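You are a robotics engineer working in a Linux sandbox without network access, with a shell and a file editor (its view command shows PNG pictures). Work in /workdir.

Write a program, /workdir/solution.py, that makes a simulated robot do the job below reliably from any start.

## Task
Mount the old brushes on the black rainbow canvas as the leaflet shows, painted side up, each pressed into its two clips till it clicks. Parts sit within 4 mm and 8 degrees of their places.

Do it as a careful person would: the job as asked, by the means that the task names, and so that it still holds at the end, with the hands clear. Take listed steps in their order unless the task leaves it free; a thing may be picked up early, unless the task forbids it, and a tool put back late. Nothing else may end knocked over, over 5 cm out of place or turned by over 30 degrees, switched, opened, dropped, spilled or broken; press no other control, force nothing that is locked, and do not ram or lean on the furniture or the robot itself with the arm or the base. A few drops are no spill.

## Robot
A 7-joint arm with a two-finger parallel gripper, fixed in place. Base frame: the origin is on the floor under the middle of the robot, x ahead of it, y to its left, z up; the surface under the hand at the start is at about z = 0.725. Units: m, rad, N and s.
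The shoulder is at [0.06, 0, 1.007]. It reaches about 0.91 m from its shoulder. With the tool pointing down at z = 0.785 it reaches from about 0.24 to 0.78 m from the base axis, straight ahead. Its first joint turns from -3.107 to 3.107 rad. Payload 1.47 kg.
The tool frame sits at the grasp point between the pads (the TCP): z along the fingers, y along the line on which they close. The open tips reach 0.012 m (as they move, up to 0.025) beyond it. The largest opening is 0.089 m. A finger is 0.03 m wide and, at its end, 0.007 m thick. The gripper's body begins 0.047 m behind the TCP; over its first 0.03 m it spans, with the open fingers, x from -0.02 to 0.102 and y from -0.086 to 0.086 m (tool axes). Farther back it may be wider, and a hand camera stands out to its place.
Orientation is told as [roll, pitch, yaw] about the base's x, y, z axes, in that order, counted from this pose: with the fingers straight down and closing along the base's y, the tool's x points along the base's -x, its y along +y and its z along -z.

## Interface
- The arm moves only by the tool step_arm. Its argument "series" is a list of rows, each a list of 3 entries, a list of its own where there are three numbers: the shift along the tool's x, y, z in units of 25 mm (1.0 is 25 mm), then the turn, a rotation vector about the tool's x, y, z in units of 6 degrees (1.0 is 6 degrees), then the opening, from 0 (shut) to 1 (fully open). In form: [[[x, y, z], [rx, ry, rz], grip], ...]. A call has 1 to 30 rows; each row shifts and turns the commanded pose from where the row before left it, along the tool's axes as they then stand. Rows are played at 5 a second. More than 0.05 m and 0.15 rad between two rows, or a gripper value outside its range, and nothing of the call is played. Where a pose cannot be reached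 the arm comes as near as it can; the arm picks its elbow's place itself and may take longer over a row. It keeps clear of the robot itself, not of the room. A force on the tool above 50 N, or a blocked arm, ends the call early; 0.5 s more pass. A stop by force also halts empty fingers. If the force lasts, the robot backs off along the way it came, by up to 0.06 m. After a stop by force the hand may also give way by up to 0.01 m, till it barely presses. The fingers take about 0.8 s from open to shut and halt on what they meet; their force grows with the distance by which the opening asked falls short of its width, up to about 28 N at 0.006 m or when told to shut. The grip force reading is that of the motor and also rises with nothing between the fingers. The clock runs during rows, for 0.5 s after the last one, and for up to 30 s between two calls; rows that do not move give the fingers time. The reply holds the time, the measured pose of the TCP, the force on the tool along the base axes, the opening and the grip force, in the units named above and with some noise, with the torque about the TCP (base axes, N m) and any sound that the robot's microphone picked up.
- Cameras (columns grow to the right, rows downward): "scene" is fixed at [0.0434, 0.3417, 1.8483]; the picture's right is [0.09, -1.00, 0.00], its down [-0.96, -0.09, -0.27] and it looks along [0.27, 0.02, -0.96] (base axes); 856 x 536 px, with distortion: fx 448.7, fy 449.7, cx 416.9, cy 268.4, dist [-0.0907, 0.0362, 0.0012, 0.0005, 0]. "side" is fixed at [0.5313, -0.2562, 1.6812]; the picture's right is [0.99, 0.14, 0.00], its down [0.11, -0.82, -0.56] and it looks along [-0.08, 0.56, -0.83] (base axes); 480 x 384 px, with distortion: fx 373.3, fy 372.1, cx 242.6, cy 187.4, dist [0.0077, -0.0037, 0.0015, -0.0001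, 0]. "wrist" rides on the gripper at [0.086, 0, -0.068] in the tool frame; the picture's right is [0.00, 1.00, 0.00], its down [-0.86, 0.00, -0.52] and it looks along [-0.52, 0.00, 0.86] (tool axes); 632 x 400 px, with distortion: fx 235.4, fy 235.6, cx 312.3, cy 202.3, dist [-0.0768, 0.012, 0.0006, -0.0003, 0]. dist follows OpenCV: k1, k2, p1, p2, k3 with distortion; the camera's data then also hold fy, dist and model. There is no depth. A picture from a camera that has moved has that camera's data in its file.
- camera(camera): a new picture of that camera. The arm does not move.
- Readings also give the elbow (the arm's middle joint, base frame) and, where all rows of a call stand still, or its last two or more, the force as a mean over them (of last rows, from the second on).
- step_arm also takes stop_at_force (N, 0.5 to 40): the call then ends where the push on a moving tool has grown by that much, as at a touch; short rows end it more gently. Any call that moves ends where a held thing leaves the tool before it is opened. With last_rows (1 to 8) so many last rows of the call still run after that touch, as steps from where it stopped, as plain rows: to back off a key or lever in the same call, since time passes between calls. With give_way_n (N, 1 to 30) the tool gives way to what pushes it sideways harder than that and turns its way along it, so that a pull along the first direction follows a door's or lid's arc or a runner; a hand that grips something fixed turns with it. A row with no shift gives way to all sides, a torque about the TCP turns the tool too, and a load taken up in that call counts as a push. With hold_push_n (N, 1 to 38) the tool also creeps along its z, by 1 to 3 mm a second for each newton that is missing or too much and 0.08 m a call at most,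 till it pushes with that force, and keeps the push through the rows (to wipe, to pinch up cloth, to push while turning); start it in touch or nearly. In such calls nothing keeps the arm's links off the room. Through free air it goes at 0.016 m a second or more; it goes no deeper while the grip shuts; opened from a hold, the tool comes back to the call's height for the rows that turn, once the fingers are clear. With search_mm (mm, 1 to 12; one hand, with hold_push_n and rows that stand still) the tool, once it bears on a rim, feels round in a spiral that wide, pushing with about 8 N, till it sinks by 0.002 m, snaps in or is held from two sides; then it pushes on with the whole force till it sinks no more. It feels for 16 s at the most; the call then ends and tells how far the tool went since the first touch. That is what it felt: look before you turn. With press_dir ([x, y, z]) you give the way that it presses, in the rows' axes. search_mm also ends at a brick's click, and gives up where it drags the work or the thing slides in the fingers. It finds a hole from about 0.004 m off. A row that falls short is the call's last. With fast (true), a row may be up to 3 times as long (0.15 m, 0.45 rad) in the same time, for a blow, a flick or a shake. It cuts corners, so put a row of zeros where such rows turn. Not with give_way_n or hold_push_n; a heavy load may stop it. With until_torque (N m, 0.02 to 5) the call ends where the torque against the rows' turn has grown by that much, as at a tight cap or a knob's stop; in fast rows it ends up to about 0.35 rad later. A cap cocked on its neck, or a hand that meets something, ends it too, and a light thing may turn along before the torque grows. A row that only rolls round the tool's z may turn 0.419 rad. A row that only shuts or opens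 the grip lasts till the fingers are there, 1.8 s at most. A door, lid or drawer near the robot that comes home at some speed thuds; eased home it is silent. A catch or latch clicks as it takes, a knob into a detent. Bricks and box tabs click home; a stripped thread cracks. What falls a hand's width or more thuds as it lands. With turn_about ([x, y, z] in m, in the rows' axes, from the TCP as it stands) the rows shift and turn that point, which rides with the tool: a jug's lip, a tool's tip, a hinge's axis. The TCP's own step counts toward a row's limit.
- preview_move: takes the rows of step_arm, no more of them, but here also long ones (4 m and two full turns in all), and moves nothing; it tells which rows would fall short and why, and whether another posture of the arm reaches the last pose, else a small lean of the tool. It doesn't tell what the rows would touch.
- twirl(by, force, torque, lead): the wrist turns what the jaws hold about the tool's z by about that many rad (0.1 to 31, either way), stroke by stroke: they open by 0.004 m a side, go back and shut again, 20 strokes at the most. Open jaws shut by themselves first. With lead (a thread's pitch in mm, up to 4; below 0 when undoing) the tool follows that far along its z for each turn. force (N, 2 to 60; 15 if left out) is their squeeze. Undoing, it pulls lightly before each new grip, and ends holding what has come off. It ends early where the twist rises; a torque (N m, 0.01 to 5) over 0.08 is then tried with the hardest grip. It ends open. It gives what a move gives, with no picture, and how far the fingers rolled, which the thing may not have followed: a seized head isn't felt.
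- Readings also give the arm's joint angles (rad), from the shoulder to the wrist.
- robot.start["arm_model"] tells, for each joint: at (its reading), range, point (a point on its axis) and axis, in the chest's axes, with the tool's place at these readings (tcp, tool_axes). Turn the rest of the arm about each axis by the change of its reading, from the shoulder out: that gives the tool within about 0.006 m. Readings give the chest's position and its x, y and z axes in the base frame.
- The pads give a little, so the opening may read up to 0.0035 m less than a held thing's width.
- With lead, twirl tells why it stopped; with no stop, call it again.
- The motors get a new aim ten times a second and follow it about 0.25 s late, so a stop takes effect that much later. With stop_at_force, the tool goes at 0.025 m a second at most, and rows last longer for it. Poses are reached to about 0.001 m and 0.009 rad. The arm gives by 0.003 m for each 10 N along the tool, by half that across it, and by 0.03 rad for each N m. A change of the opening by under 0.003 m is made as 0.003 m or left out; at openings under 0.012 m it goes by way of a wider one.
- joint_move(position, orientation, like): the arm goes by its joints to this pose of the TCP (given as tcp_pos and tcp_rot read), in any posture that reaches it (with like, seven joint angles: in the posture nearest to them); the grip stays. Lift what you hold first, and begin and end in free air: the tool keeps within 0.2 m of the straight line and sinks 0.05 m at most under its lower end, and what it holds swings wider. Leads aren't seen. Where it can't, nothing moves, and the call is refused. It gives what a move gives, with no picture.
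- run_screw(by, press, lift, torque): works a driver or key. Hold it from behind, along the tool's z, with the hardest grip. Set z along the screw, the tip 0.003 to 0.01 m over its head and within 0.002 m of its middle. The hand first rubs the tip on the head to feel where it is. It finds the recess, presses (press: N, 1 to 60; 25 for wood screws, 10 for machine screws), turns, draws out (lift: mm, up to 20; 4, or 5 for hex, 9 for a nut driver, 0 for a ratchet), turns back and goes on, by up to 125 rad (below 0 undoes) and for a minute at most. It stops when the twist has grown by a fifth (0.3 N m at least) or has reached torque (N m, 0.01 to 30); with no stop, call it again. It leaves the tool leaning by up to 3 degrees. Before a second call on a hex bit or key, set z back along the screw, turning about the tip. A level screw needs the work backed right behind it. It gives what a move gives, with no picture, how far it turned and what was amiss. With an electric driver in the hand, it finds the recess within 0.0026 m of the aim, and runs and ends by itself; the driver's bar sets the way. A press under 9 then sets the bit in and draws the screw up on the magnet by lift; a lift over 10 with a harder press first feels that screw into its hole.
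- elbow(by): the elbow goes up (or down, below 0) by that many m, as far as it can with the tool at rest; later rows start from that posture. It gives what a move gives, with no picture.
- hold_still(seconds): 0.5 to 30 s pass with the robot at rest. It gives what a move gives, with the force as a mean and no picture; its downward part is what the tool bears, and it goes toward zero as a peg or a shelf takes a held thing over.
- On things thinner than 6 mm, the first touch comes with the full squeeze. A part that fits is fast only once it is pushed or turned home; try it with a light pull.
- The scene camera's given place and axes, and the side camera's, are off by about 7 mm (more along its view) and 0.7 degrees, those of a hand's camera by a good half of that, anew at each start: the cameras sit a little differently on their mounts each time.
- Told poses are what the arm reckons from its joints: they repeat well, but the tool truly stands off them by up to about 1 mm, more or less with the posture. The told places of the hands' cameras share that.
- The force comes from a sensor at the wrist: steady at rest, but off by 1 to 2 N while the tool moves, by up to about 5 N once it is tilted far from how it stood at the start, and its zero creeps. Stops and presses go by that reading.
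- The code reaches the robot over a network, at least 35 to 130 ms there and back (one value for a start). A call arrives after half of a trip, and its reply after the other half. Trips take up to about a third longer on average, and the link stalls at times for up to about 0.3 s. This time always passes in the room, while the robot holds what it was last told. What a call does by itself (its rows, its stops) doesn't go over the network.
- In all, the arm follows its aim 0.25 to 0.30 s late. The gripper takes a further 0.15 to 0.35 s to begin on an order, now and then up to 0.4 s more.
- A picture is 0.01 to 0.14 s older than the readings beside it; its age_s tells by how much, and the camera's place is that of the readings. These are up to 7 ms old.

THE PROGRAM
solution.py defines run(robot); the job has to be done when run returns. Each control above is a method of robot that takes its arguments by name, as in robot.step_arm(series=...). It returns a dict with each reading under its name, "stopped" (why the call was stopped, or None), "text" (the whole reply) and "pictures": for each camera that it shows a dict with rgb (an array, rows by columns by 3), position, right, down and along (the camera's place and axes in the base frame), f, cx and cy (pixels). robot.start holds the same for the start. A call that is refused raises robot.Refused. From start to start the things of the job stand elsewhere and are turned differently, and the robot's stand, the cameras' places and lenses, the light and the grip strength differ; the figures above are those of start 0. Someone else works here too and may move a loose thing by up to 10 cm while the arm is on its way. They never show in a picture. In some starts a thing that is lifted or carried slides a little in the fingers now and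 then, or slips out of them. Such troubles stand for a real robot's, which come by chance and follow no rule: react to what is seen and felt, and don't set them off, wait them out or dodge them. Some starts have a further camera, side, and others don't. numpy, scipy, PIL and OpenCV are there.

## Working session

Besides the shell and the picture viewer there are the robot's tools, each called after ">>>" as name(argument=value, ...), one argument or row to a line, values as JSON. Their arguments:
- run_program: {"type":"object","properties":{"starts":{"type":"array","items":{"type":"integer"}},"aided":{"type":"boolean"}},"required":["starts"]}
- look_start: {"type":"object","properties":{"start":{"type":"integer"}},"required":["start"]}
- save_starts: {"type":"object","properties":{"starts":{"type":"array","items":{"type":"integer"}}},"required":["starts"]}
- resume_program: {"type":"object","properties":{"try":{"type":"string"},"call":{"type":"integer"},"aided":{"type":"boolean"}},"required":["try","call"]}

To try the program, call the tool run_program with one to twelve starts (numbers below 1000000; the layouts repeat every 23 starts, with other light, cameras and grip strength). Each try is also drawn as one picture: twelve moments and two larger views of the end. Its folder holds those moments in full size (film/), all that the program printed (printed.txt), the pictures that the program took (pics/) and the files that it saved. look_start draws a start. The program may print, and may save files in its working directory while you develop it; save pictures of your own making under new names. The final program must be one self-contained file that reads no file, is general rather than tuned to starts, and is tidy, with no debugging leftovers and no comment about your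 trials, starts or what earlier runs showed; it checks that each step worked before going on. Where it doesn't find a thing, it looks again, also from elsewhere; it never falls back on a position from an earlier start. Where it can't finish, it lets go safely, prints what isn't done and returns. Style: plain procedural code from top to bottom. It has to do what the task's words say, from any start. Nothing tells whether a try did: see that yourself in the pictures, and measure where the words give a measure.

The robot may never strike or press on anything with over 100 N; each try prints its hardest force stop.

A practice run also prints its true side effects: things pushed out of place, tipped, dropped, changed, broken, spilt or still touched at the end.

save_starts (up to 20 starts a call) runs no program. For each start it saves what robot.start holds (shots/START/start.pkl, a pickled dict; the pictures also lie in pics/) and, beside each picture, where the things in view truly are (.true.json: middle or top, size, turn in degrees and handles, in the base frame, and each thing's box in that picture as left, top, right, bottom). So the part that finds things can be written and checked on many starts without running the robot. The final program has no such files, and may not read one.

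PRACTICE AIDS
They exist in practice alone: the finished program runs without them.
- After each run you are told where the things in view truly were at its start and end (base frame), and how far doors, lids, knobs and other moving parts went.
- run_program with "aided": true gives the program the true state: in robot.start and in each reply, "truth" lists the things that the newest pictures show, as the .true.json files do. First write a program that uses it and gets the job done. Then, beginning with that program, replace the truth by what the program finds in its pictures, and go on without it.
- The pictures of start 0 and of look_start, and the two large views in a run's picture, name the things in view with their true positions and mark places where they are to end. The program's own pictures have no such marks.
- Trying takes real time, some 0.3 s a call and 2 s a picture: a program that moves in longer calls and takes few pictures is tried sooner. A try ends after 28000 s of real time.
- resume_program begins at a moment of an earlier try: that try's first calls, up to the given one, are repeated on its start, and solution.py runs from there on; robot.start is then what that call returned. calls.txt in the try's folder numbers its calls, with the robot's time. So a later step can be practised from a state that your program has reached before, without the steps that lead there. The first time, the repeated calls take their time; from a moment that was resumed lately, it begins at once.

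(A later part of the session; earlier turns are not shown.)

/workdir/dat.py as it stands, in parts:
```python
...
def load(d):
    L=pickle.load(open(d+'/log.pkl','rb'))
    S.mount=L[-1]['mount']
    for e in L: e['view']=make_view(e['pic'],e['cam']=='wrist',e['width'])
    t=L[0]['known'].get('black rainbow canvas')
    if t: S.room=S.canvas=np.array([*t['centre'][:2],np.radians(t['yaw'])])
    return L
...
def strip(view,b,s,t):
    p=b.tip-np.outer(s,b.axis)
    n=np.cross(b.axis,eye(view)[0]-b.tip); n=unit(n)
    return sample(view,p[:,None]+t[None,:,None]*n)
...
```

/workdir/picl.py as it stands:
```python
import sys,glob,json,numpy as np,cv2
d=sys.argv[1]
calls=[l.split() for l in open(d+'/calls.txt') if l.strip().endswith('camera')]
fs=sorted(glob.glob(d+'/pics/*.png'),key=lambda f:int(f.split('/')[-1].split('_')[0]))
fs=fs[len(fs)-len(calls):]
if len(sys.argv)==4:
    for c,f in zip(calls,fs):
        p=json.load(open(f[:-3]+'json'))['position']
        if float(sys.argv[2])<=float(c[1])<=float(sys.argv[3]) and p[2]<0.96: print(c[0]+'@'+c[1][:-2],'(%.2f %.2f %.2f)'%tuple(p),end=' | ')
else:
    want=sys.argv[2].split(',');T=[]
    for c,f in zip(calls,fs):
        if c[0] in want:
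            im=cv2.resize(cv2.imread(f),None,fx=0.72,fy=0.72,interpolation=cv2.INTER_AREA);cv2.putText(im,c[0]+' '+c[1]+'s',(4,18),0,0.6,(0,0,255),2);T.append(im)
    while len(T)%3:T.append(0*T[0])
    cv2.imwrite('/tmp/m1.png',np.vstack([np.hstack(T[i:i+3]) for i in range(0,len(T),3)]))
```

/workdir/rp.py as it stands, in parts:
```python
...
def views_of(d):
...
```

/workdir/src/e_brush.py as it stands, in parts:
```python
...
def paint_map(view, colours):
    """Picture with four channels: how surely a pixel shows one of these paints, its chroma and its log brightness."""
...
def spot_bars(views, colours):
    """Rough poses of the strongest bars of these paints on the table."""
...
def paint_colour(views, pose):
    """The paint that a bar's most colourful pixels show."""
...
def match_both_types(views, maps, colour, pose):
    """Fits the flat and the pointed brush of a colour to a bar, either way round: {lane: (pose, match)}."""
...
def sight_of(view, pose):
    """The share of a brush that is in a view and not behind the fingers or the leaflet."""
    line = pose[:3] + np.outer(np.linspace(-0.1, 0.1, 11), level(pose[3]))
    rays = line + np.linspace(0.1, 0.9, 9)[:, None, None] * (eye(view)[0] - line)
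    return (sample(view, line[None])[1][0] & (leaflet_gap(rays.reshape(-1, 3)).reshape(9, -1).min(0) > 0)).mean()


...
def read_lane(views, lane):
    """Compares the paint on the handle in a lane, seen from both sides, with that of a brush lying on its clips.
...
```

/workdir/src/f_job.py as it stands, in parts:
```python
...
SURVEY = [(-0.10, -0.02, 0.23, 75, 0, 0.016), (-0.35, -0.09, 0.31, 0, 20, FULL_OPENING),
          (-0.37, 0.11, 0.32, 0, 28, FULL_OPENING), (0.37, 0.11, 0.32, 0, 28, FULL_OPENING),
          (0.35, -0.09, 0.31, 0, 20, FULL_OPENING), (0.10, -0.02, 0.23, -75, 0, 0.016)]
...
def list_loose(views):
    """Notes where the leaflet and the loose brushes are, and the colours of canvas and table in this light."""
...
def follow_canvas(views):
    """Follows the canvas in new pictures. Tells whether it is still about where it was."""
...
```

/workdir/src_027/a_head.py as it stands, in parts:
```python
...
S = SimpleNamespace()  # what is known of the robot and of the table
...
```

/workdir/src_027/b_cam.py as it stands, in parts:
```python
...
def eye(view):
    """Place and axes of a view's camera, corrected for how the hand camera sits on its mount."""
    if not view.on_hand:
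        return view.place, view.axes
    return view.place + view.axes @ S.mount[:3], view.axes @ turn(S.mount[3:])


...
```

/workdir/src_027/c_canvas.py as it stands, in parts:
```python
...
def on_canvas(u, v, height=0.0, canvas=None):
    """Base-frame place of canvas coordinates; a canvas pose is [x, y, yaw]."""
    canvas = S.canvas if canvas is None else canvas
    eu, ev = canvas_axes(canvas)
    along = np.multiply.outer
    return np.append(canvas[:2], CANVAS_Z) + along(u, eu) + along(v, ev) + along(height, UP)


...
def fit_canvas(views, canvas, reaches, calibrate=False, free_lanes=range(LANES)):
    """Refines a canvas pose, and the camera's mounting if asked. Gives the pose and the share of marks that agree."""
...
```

View /workdir/runs/027_start142/film.png

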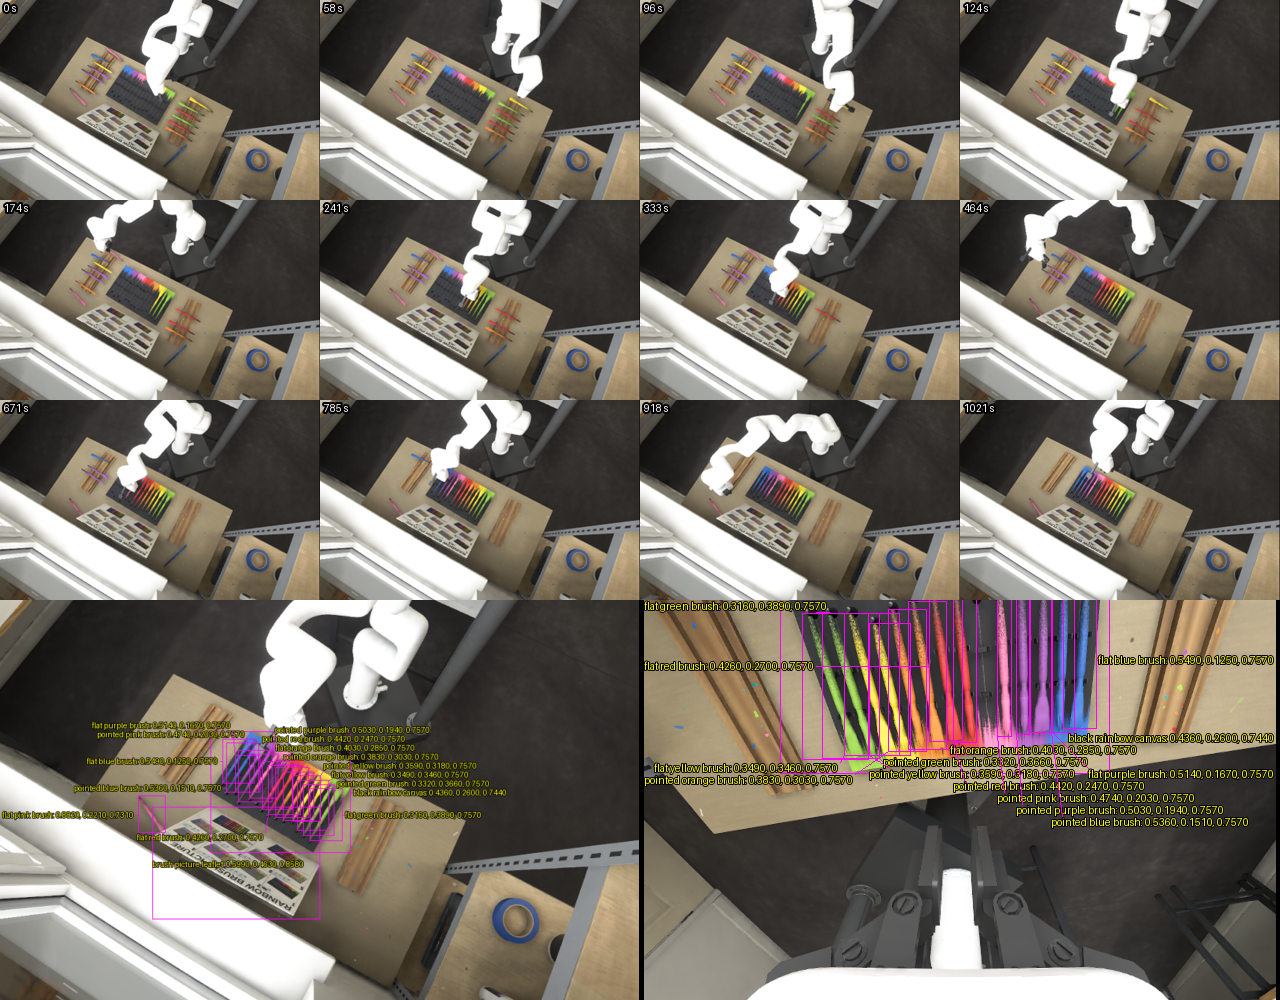

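View /workdir/runs/027_start147/film.png

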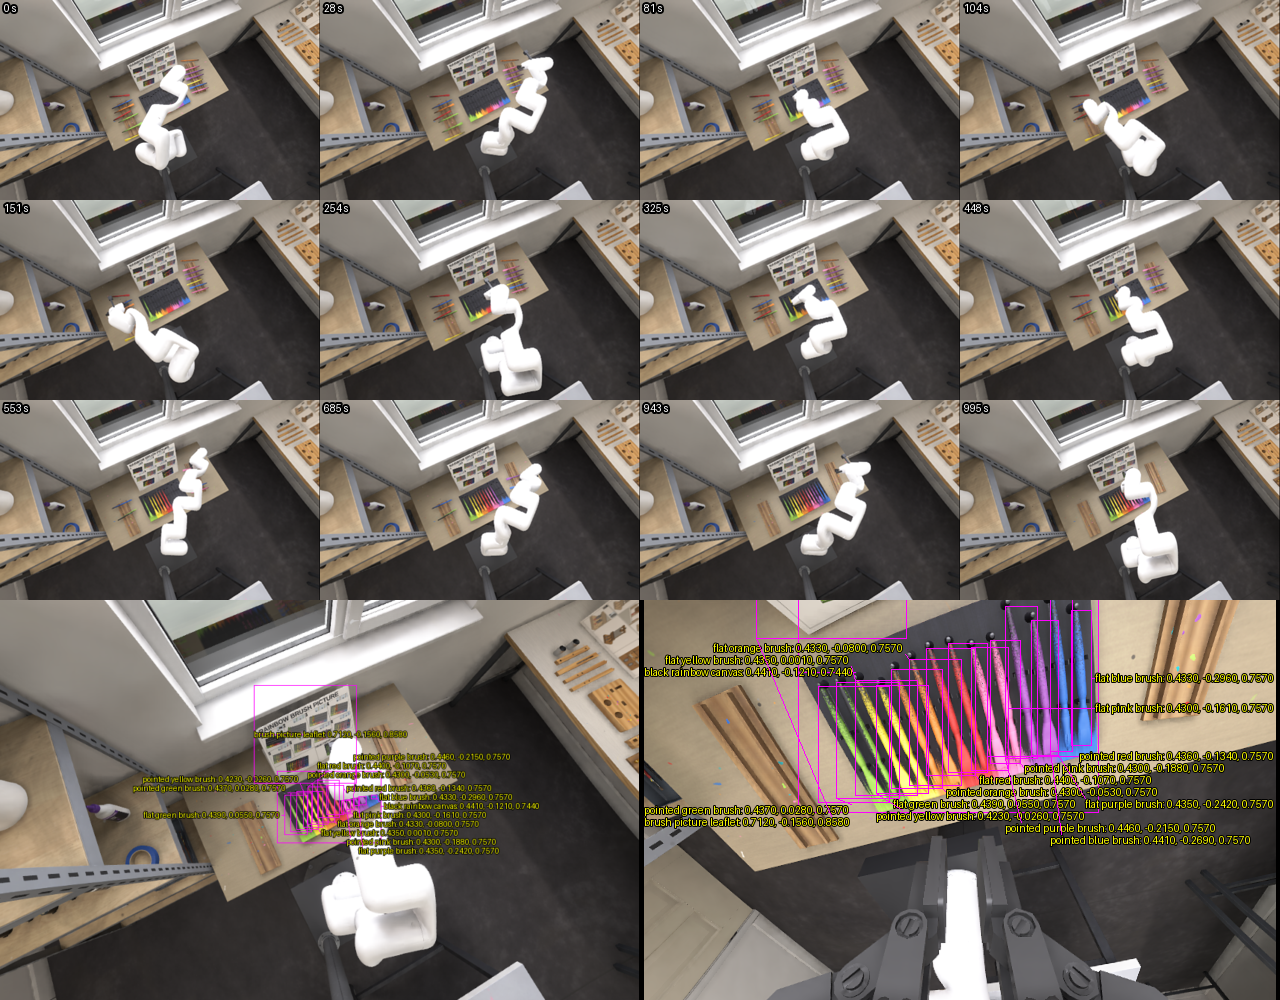

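```bash
cd /workdir && python picl.py runs/027_start147 60 330; echo; echo; python picl.py runs/027_start142 380 670
```

```text
27@64 (0.34 0.35 0.84) | 30@69 (0.53 0.06 0.91) | 37@78 (0.54 0.18 0.88) | 39@81 (0.54 -0.07 0.88) | 47@92 (0.53 0.32 0.92) | 49@94 (0.44 0.35 0.89) | 53@100 (0.43 0.28 0.84) | 128@291 (0.36 0.18 0.90) | 130@294 (0.26 0.17 0.87) | 134@300 (0.26 0.10 0.82) | 137@306 (0.53 0.01 0.91) | 144@315 (0.53 0.13 0.88) | 146@318 (0.53 -0.12 0.88) | 

257@383 (0.81 0.03 0.90) | 259@386 (0.84 0.07 0.88) | 261@393 (0.41 -0.07 0.90) | 279@439 (0.77 0.09 0.90) | 281@446 (0.41 -0.07 0.90) | 297@484 (0.77 0.09 0.90) | 299@491 (0.41 -0.07 0.90) | 317@538 (0.78 0.09 0.90) | 319@545 (0.41 -0.07 0.90) | 337@589 (0.78 0.09 0.90) | 339@596 (0.41 -0.07 0.90) | 357@640 (0.41 -0.07 0.90) | 359@642 (0.49 -0.01 0.87) | 363@648 (0.46 0.04 0.82) | 366@654 (0.55 0.27 0.91) | 373@663 (0.46 0.36 0.88) | 375@666 (0.63 0.17 0.88) | 
```

```bash
cd /workdir && sed -n 44,135p runs/027_start147/calls.txt | awk '{printf "%s@%s %s | ", $1,$2,$4}'; python picl.py runs/027_start147 47,49,53,6,8,10
```

```text
44@87.2 step_arm | 45@88.6 step_arm | 46@92.1 step_arm | 47@92.2 camera | 48@94.0 step_arm | 49@94.1 camera | 50@95.9 step_arm | 51@98.8 step_arm | 52@100.0 step_arm | 53@100.1 camera | 54@101.6 step_arm | 55@102.7 step_arm | 56@104.4 step_arm | 57@107.2 step_arm | 58@107.3 camera | 59@110.4 step_arm | 60@110.5 camera | 61@113.6 step_arm | 62@113.7 camera | 63@115.5 step_arm | 64@115.6 camera | 65@119.9 step_arm | 66@120.0 camera | 67@121.8 step_arm | 68@121.9 camera | 69@125.0 step_arm | 70@125.1 camera | 71@143.1 step_arm | 72@143.2 camera | 73@146.2 step_arm | 74@146.3 camera | 75@149.4 step_arm | 76@149.5 camera | 77@151.4 step_arm | 78@151.5 camera | 79@155.9 step_arm | 80@156.0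 camera | 81@157.8 step_arm | 82@157.9 camera | 83@161.0 step_arm | 84@161.1 camera | 85@179.4 step_arm | 86@179.5 camera | 87@182.8 step_arm | 88@182.8 camera | 89@186.2 step_arm | 90@186.3 camera | 91@188.3 step_arm | 92@188.4 camera | 93@192.8 step_arm | 94@192.9 camera | 95@194.8 step_arm | 96@194.9 camera | 97@198.0 step_arm | 98@198.1 camera | 99@216.2 step_arm | 100@216.2 camera | 101@219.3 step_arm | 102@219.5 camera | 103@222.5 step_arm | 104@222.6 camera | 105@224.5 step_arm | 106@224.6 camera | 107@228.7 step_arm | 108@228.8 camera | 109@230.8 step_arm | 110@230.9 camera | 111@233.9 step_arm | 112@234.0 camera | 113@253.9 step_arm | 114@254.0 camera | 115@257.1 step_arm | 116@257.2 camera | 117@260.3 step_arm | 118@260.4 camera | 119@262.2 step_arm | 120@262.3 camera | 121@266.6 step_arm | 122@266.7 camera | 123@268.7 step_arm | 124@268.8 camera | 125@271.9 step_arm | 126@271.9 camera | 127@291.6 step_arm | 128@291.7 camera | 129@294.3 step_arm | 130@294.4 camera | 131@296.8 step_arm | 132@299.3 step_arm | 133@300.5 step_arm | 134@300.6 camera | 135@302.3 step_arm | 
```

View /tmp/m1.png

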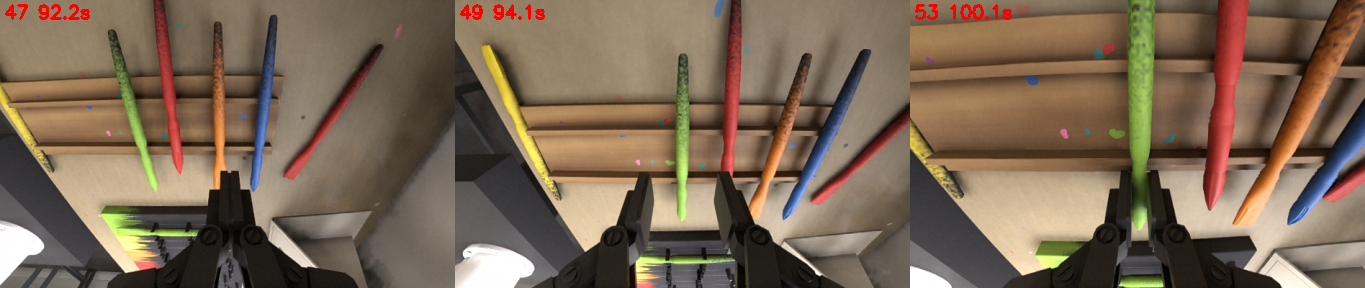

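```bash
cd /workdir && python - <<'E'
import glob,json
d='runs/027_start147'
fs=sorted(glob.glob(d+'/pics/*.png'),key=lambda f:int(f.split('/')[-1].split('_')[0]))
calls=[l.split() for l in open(d+'/calls.txt') if l.strip().endswith('camera')]
print(len(fs),len(calls),fs[:5])
E
python picl.py runs/027_start147 58,60,62,64,66,68,70,137,144
```

```text
180 177 ['runs/027_start147/pics/000_scene.png', 'runs/027_start147/pics/000_wrist.png', 'runs/027_start147/pics/000_side.png', 'runs/027_start147/pics/006_wrist.png', 'runs/027_start147/pics/009_wrist.png']
```

View /tmp/m1.png

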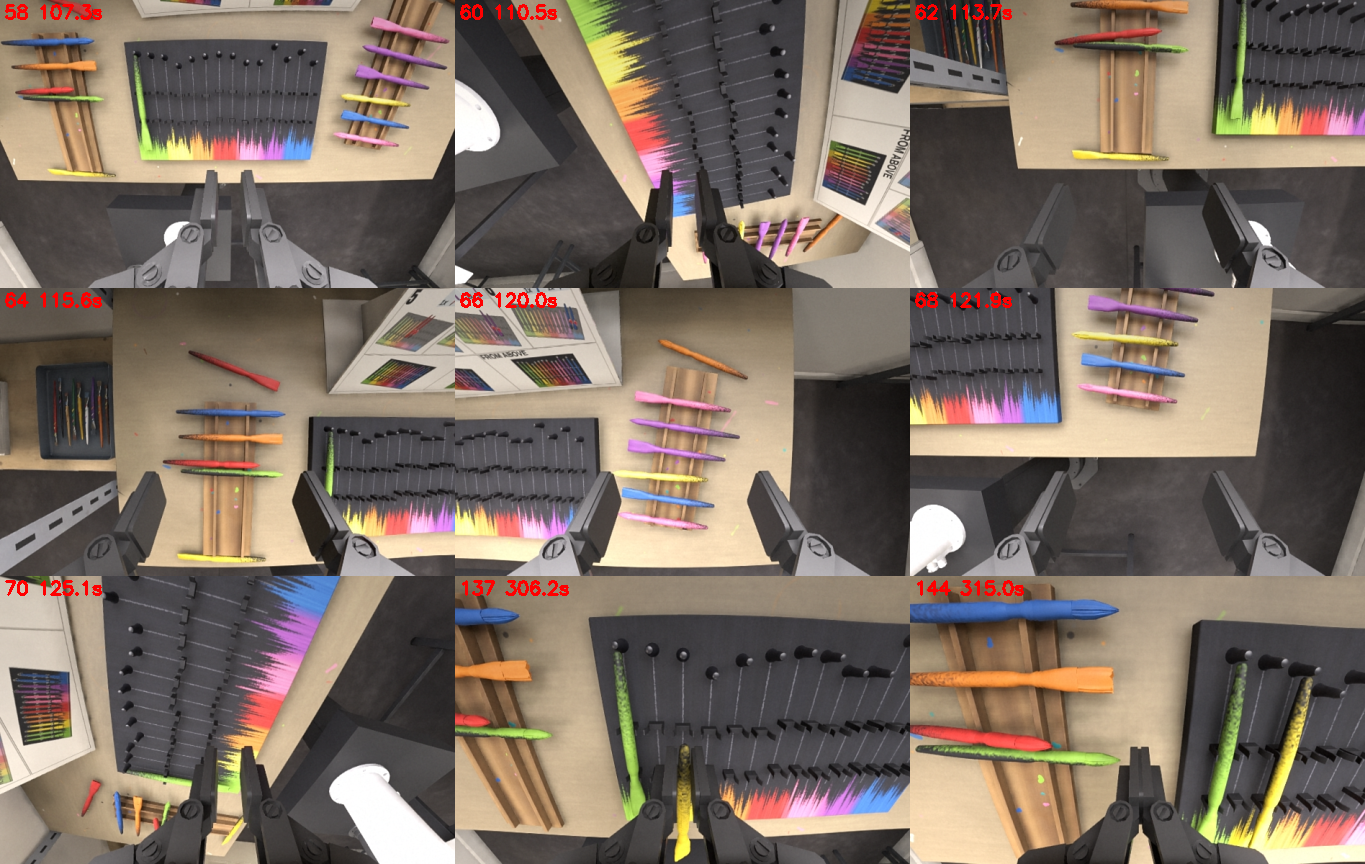

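```bash
cd /workdir && python picl.py runs/027_start147 330 1000
```

```text
157@335 (0.53 0.13 0.88) | 159@338 (0.53 -0.12 0.88) | 169@351 (0.35 -0.52 0.92) | 171@353 (0.44 -0.54 0.89) | 175@359 (0.44 -0.54 0.84) | 178@365 (0.53 -0.02 0.91) | 186@375 (0.52 0.10 0.88) | 188@378 (0.52 -0.15 0.88) | 199@392 (0.55 -0.56 0.90) | 201@394 (0.60 -0.59 0.86) | 206@402 (0.63 -0.55 0.82) | 209@409 (0.53 -0.07 0.91) | 217@420 (0.53 0.07 0.88) | 219@423 (0.53 -0.18 0.88) | 227@433 (0.43 0.33 0.92) | 229@436 (0.53 0.35 0.89) | 233@442 (0.53 0.33 0.84) | 236@447 (0.53 -0.08 0.91) | 243@456 (0.53 0.05 0.88) | 245@459 (0.53 -0.20 0.88) | 254@471 (0.59 0.35 0.90) | 256@473 (0.69 0.33 0.87) | 260@479 (0.69 0.32 0.82) | 263@483 (0.53 -0.10 0.91) | 270@493 (0.54 0.02 0.88) | 272@495 (0.54 -0.23 0.88) | 282@508 (0.38 0.37 0.91) | 284@510 (0.47 0.40 0.87) | 288@516 (0.47 0.44 0.82) | 291@522 (0.54 -0.13 0.91) | 298@530 (0.54 -0.01 0.88) | 300@533 (0.54 -0.26 0.88) | 308@544 (0.48 -0.55 0.92) | 310@546 (0.57 -0.58 0.89) | 314@553 (0.57 -0.58 0.84) | 317@558 (0.53 -0.16 0.91) | 324@567 (0.52 -0.03 0.88) | 326@570 (0.52 -0.28 0.88) | 338@587 (0.25 -0.51 0.92) | 340@589 (0.35 -0.54 0.88) | 344@594 (0.35 -0.54 0.84) | 347@600 (0.53 -0.19 0.91) | 354@608 (0.52 -0.06 0.88) | 356@611 (0.52 -0.31 0.88) | 367@625 (0.43 -0.56 0.92) | 369@627 (0.52 -0.60 0.88) | 373@634 (0.53 -0.58 0.84) | 376@639 (0.53 -0.21 0.91) | 383@648 (0.55 -0.09 0.88) | 385@651 (0.55 -0.34 0.88) | 396@668 (0.56 -0.09 0.88) | 398@671 (0.56 -0.34 0.88) | 409@685 (0.39 -0.54 0.92) | 411@687 (0.48 -0.57 0.89) | 415@692 (0.48 -0.57 0.84) | 418@698 (0.54 -0.24 0.91) | 425@708 (0.53 -0.12 0.88) | 427@711 (0.53 -0.37 0.88) | 438@725 (0.47 0.33 0.92) | 440@728 (0.58 0.35 0.89) | 444@733 (0.57 0.34 0.83) | 447@739 (0.54 -0.27 0.90) | 454@747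 (0.55 -0.14 0.88) | 456@750 (0.55 -0.39 0.88) | 465@762 (0.29 -0.52 0.92) | 467@764 (0.39 -0.55 0.89) | 471@770 (0.39 -0.55 0.84) | 474@776 (0.54 -0.30 0.91) | 481@785 (0.53 -0.17 0.88) | 483@788 (0.53 -0.42 0.88) | 510@832 (0.36 0.32 0.92) | 512@834 (0.45 0.34 0.89) | 516@840 (0.45 0.34 0.84) | 519@846 (0.54 0.03 0.91) | 526@855 (0.54 0.15 0.88) | 528@858 (0.54 -0.10 0.88) | 548@892 (0.53 0.12 0.93) | 550@894 (0.59 0.06 0.90) | 566@924 (0.52 0.13 0.93) | 568@926 (0.59 0.06 0.90) | 584@954 (0.53 0.12 0.93) | 586@956 (0.54 0.01 0.91) | 
```

```bash
cd /workdir && python picl.py runs/027_start147 510,512,516,519,526,528,548,550,566; sed -n 505,552p runs/027_start147/calls.txt | awk '{printf "%s@%s %s | ", $1,$2,$4}'
```

```text
505@817.4 step_arm | 506@817.5 camera | 507@820.6 step_arm | 508@820.6 camera | 509@831.9 step_arm | 510@832.0 camera | 511@834.6 step_arm | 512@834.7 camera | 513@836.3 step_arm | 514@839.1 step_arm | 515@840.3 step_arm | 516@840.5 camera | 517@842.8 step_arm | 518@846.6 step_arm | 519@846.7 camera | 520@848.3 step_arm | 521@850.2 step_arm | 522@851.2 step_arm | 523@852.2 step_arm | 524@853.3 step_arm | 525@855.5 step_arm | 526@855.6 camera | 527@858.5 step_arm | 528@858.5 camera | 529@860.5 step_arm | 530@862.0 step_arm | 531@863.2 step_arm | 532@864.3 step_arm | 533@866.3 step_arm | 534@866.4 camera | 535@869.5 step_arm | 536@869.6 camera | 537@872.7 step_arm | 538@872.8 camera | 539@874.6 step_arm | 540@874.7 camera | 541@879.0 step_arm | 542@879.1 camera | 543@881.0 step_arm | 544@881.0 camera | 545@884.1 step_arm | 546@884.2 camera | 547@892.4 step_arm | 548@892.5 camera | 549@894.2 step_arm | 550@894.3 camera | 551@897.1 step_arm | 552@897.2 camera | 
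```

View /tmp/m1.png

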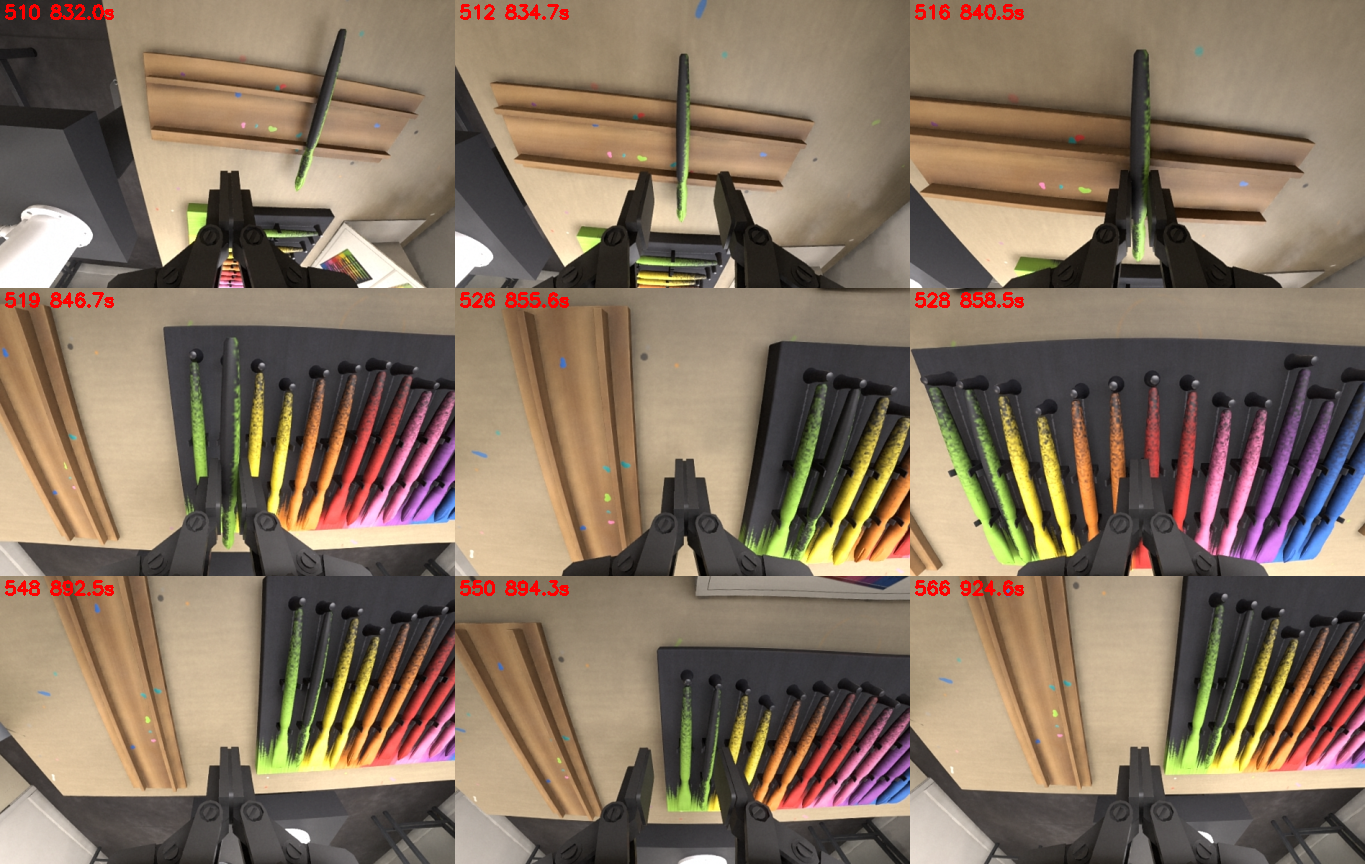

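```bash
cd /workdir && python picl.py runs/027_start142 14,257,259,261,273,279,297,317,337; sed -n 250,282p runs/027_start142/calls.txt | awk '{printf "%s@%s %s | ", $1,$2,$4}'
```

```text
250@374.6 step_arm | 251@375.5 step_arm | 252@376.4 step_arm | 253@377.2 step_arm | 254@378.1 step_arm | 255@379.6 step_arm | 256@383.7 step_arm | 257@383.8 camera | 258@386.2 step_arm | 259@386.3 camera | 260@393.2 step_arm | 261@393.3 camera | 262@397.1 step_arm | 263@397.2 camera | 264@400.3 step_arm | 265@400.4 camera | 266@403.5 step_arm | 267@403.6 camera | 268@405.8 step_arm | 269@405.9 camera | 270@410.4 step_arm | 271@410.6 camera | 272@412.4 step_arm | 273@412.6 camera | 274@415.7 step_arm | 275@415.9 camera | 276@433.1 step_arm | 277@434.7 joint_move | 278@438.8 step_arm | 279@439.0 camera | 280@445.8 step_arm | 281@446.0 camera | 282@449.5 step_arm | 
```

View /tmp/m1.png

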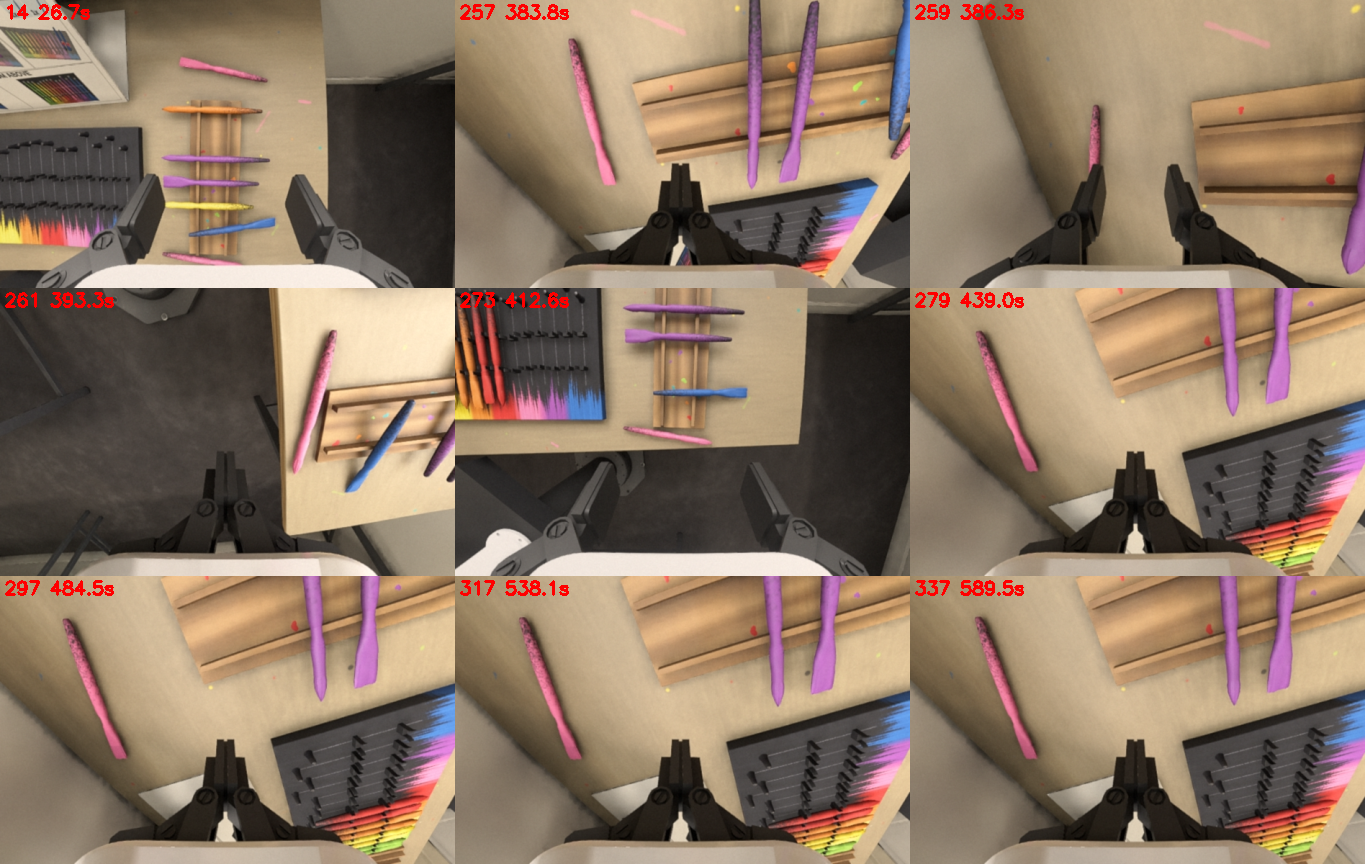

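```bash
cd /workdir && cat > rp2.py <<'E'
from rp import *
import pickle
def setup(d,start):
    V,share=views_of(d)
    st=pickle.load(open(sorted(glob.glob('shots/*/start.pkl'))[0],'rb'))
    S.model = {key: np.array(st["arm_model"][key], float) for key in ("at", "point", "axis", "tcp", "tool_axes")}
    S.model["axis"] /= np.linalg.norm(S.model["axis"], axis=1, keepdims=True)
    S.chest = np.array(st["chest position"], float); S.shoulder = S.chest + S.model["point"][1]
    S.held=None;S.mounted=[];S.lane=None
    S.leaflet=np.append(on_canvas(0, 0.15)[:2], S.canvas[2])
    S.first_view=V[6]()
    return V
def sv(V,c):
    out=[]
    for k,o in zip(range(c,c+14,2),[0.016]+[s[5] for s in SURVEY]):
        v=V[k]();v.opening=o;out.append(v)
    return out
if __name__=='__main__':
    np.set_printoptions(precision=3)
    V=setup('runs/027_start147',147)
    list_loose(sv(V,6))
    S.mounted=[0]
    for c in (58,72,86):
        vs=sv(V,c); follow_canvas(vs[:1])
        list_loose(vs)
        print(c,[(b.colour,b.pose,round(b.match,2)) for b in S.loose if b.colour in(0,3)])
        for bar in spot_bars(vs,[0]):
            merit = [sight_of(view, bar) ** 3 / np.linalg.norm(eye(view)[0] - bar[:3]) for view in vs]
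            chosen = [vs[i] for i in np.argsort(merit)[::-1][:3] if merit[i] >= 0.3 * max(merit)]
            f=match_both_types(chosen,[paint_map(v,[0]) for v in chosen],0,bar)
            print('  bar',bar,paint_colour(chosen,bar),[(p,round(m,2)) for p,m in f.values()])
    S.mounted=[0]+list(range(2,14));S.lane=1
    vs=[V[526](),V[528]()]
    S.canvas,share=fit_canvas(vs,S.canvas,(0.016,0.01,0.005,0.003),free_lanes=[]);print(share)
    r,s,m=read_lane(vs,1);print(np.degrees(r),s,m)
    print(S.mount,S.canvas,S.room,S.leaflet,S.cast,S.table_tint)
E
python rp2.py; python picl.py runs/027_start141 0 1300
```

```text
21@53 (-0.14 0.58 0.92) | 23@55 (-0.07 0.66 0.89) | 27@61 (-0.06 0.64 0.84) | 30@66 (0.26 0.57 0.91) | 37@74 (0.18 0.66 0.88) | 39@77 (0.36 0.48 0.88) | 50@90 (-0.03 0.65 0.92) | 52@91 (0.05 0.73 0.88) | 56@97 (0.05 0.72 0.84) | 59@102 (0.28 0.55 0.91) | 66@110 (0.20 0.64 0.88) | 68@113 (0.37 0.46 0.88) | 85@135 (0.24 0.37 0.90) | 87@137 (0.20 0.28 0.87) | 91@143 (0.19 0.28 0.82) | 94@148 (0.30 0.53 0.91) | 101@156 (0.21 0.62 0.88) | 103@159 (0.39 0.44 0.88) | 121@201 (0.42 0.51 0.94) | 123@203 (0.35 0.60 0.89) | 125@207 (0.42 0.07 0.92) | 143@251 (0.42 0.51 0.94) | 145@253 (0.34 0.60 0.89) | 147@257 (0.42 0.07 0.92) | 165@301 (0.42 0.51 0.94) | 167@303 (0.35 0.60 0.89) | 169@307 (0.42 0.07 0.92) | 171@310 (0.48 0.16 0.88) | 189@354 (0.42 0.51 0.94) | 191@356 (0.35 0.60 0.89) | 193@360 (0.42 0.07 0.92) | 211@409 (0.41 0.07 0.92) | 213@411 (0.47 0.16 0.89) | 217@417 (0.47 0.15 0.84) | 220@422 (0.32 0.51 0.91) | 227@431 (0.22 0.59 0.88) | 229@434 (0.40 0.41 0.88) | 238@445 (0.67 0.07 0.92) | 240@447 (0.75 0.13 0.88) | 244@453 (0.74 0.14 0.84) | 247@458 (0.34 0.49 0.91) | 254@466 (0.25 0.58 0.88) | 256@470 (0.43 0.40 0.88) | 265@481 (0.02 0.68 0.92) | 267@483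 (0.09 0.75 0.89) | 271@489 (0.10 0.74 0.84) | 274@495 (0.36 0.47 0.91) | 281@504 (0.27 0.56 0.88) | 283@507 (0.45 0.38 0.88) | 292@519 (0.17 0.61 0.90) | 294@521 (0.28 0.64 0.85) | 298@526 (0.27 0.66 0.80) | 301@533 (0.37 0.45 0.91) | 308@542 (0.29 0.55 0.88) | 310@544 (0.47 0.37 0.88) | 318@555 (-0.10 0.60 0.92) | 320@557 (-0.02 0.67 0.89) | 324@562 (-0.02 0.67 0.84) | 327@567 (0.40 0.43 0.91) | 334@575 (0.31 0.52 0.88) | 336@578 (0.49 0.35 0.88) | 346@591 (0.63 0.04 0.92) | 348@593 (0.71 0.10 0.89) | 352@599 (0.71 0.10 0.84) | 355@604 (0.42 0.41 0.91) | 362@612 (0.32 0.50 0.88) | 364@615 (0.50 0.32 0.88) | 372@626 (0.40 0.01 0.92) | 374@628 (0.45 0.10 0.88) | 378@634 (0.44 0.10 0.84) | 381@639 (0.44 0.40 0.91) | 388@647 (0.34 0.48 0.88) | 390@650 (0.52 0.30 0.88) | 401@666 (0.61 -0.00 0.92) | 403@668 (0.70 0.05 0.88) | 407@674 (0.68 0.07 0.84) | 410@679 (0.46 0.38 0.91) | 417@688 (0.38 0.48 0.88) | 419@690 (0.56 0.30 0.88) | 431@704 (0.57 -0.03 0.92) | 433@706 (0.65 0.03 0.89) | 437@711 (0.64 0.04 0.84) | 440@717 (0.48 0.36 0.91) | 447@725 (0.39 0.44 0.88) | 449@728 (0.56 0.27 0.88) | 459@739 (0.05 0.71 0.92) | 461@741 (0.13 0.78 0.89) | 465@747 (0.14 0.77 0.84) | 468@752 (0.50 0.34 0.91) | 475@760 (0.41 0.44 0.88) | 477@763 (0.59 0.26 0.88) | 493@783 (0.42 0.17 0.90) | 495@785 (0.34 0.11 0.87) | 499@790 (0.34 0.11 0.82) | 502@796 (0.51 0.32 0.91) | 509@804 (0.42 0.40 0.88) | 511@807 (0.60 0.23 0.88) | 528@827 (0.42 0.51 0.94) | 530@828 (0.35 0.60 0.90) | 535@835 (0.34 0.58 0.87) | 538@838 (0.30 0.53 0.91) | 545@847 (0.22 0.62 0.88) | 547@850 (0.39 0.44 0.88) | 551@855 (0.22 0.62 0.88) | 553@857 (0.39 0.44 0.88) | 582@901 (0.21 0.62 0.88) | 584@903 (0.39 0.44 0.88) | 588@908 (0.21 0.62 0.88) | 590@911 (0.39 0.44 0.88) | 619@955 (0.21 0.62 0.88) | 621@958 (0.39 0.44 0.88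) | 625@963 (0.21 0.62 0.88) | 627@966 (0.39 0.44 0.88) | 647@996 (0.21 0.62 0.88) | 649@999 (0.39 0.44 0.88) | 653@1004 (0.21 0.62 0.88) | 655@1007 (0.39 0.44 0.88) | 684@1050 (0.21 0.62 0.88) | 686@1053 (0.39 0.44 0.88) | 690@1058 (0.21 0.62 0.88) | 692@1061 (0.39 0.44 0.88) | 721@1111 (0.34 0.45 0.94) | 723@1113 (0.30 0.52 0.90) | 728@1120 (0.29 0.52 0.85) | 731@1123 (0.31 0.53 0.91) | 738@1132 (0.22 0.62 0.88) | 740@1134 (0.40 0.44 0.88) | 744@1139 (0.22 0.62 0.88) | 746@1142 (0.40 0.44 0.88) | 775@1185 (0.22 0.62 0.88) | 777@1188 (0.39 0.44 0.88) | 797@1218 (0.22 0.62 0.88) | 799@1220 (0.40 0.44 0.88) | 803@1226 (0.22 0.61 0.88) | 805@1229 (0.39 0.44 0.88) | Traceback (most recent call last):
  File "/workdir/rp2.py", line 20, in <module>
    V=setup('runs/027_start147',147)
  File "/workdir/rp2.py", line 11, in setup
    S.first_view=V[6]()
                 ~^^^
KeyError: 6
```

```bash
cd /workdir && sed -i 's/S.first_view=V\[6\]()/S.first_view=V[min(V)]()/; s/list_loose(sv(V,6))/list_loose(sv(V,sorted(V)[1]))/' rp2.py && python rp2.py; python picl.py runs/027_start141 85,87,91,94,101,103,121,123,528,530,535,538,545,547,551,553,582,584
```

```text
58 [(3, array([ 0.475,  0.288,  0.748,  1.575, -0.19 ]), np.float64(0.92)), (3, array([0.656, 0.239, 0.731, 1.193, 0.013]), np.float64(0.9)), (3, array([0.466, 0.243, 0.745, 4.557, 0.053]), np.float64(0.36))]
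  bar [0.46  0.227 0.749 1.439 0.   ] 1 [(array([0.461, 0.253, 0.751, 1.45 , 0.033]), np.float64(0.35)), (array([0.458, 0.244, 0.749, 1.529, 0.007]), np.float64(0.74))]
  bar [ 0.47   0.129  0.749 -1.31   0.   ] 0 [(array([ 0.457,  0.198,  0.745,  1.499, -0.014]), np.float64(0.38)), (array([0.456, 0.183, 0.747, 1.502, 0.008]), np.float64(0.36))]
  bar [0.425 0.122 0.749 1.046 0.   ] 0 [(array([ 0.458,  0.18 ,  0.75 ,  4.402, -0.074]), np.float64(0.02)), (array([ 0.459,  0.179,  0.746,  4.401, -0.028]), np.float64(0.08))]
72 [(3, array([ 0.475,  0.289,  0.748,  1.575, -0.19 ]), np.float64(0.92)), (3, array([0.656, 0.238, 0.731, 1.194, 0.014]), np.float64(0.9)), (3, array([0.466, 0.243, 0.745, 4.552, 0.069]), np.float64(0.38)), (3, array([0.466, 0.319, 0.746, 4.552, 0.001]), np.float64(0.36))]
  bar [0.46  0.229 0.749 1.438 0.   ] 1 [(array([0.46 , 0.253, 0.75 , 1.456, 0.029]), np.float64(0.37)), (array([0.458, 0.244, 0.749, 1.528, 0.009]), np.float64(0.74))]
  bar [ 0.47   0.129  0.749 -1.311  0.   ] 0 [(array([ 0.457,  0.199,  0.747,  1.491, -0.055]), np.float64(0.39)), (array([ 0.456,  0.181,  0.744,  1.517, -0.065]), np.float64(0.29))]
  bar [0.425 0.124 0.749 1.046 0.   ] 0 [(array([ 0.391,  0.054,  0.745,  4.263, -0.005]), np.float64(0.25)), (array([0.46 , 0.184, 0.75 , 1.269, 0.011]), np.float64(0.2))]
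86 [(3, array([ 0.476,  0.289,  0.748,  1.575, -0.195]), np.float64(0.92)), (3, array([0.655, 0.238, 0.731, 1.194, 0.014]), np.float64(0.89)), (3, array([0.466, 0.244, 0.744, 4.556, 0.054]), np.float64(0.44))]
  bar [0.46  0.227 0.749 1.439 0.   ] 1 [(array([ 0.462,  0.245,  0.751,  4.614, -0.035]), np.float64(0.37)), (array([0.461, 0.245, 0.751, 1.478, 0.032]), np.float64(0.49))]
  bar [ 0.467  0.137  0.731 -1.441  0.   ] 0 [(array([ 0.459,  0.228,  0.746,  1.499, -0.004]), np.float64(0.48)), (array([ 0.46 ,  0.24 ,  0.744,  1.506, -0.014]), np.float64(0.57))]
  bar [0.425 0.122 0.749 1.047 0.   ] 0 [(array([ 0.463,  0.194,  0.75 ,  4.393, -0.   ]), np.float64(-0.06)), (array([ 0.462,  0.189,  0.749,  1.269, -0.002]), np.float64(0.25))]
0.7926829268292683
122.50000000000001 -0.000999999999999994 0.9304679496249367
[-0.002 -0.002  0.001 -0.005 -0.001  0.005] [ 0.442 -0.12  -1.561] [ 0.436 -0.115 -1.572] [ 0.619 -0.162 -1.531] [0.023 0.004] [0.067 0.168]
```

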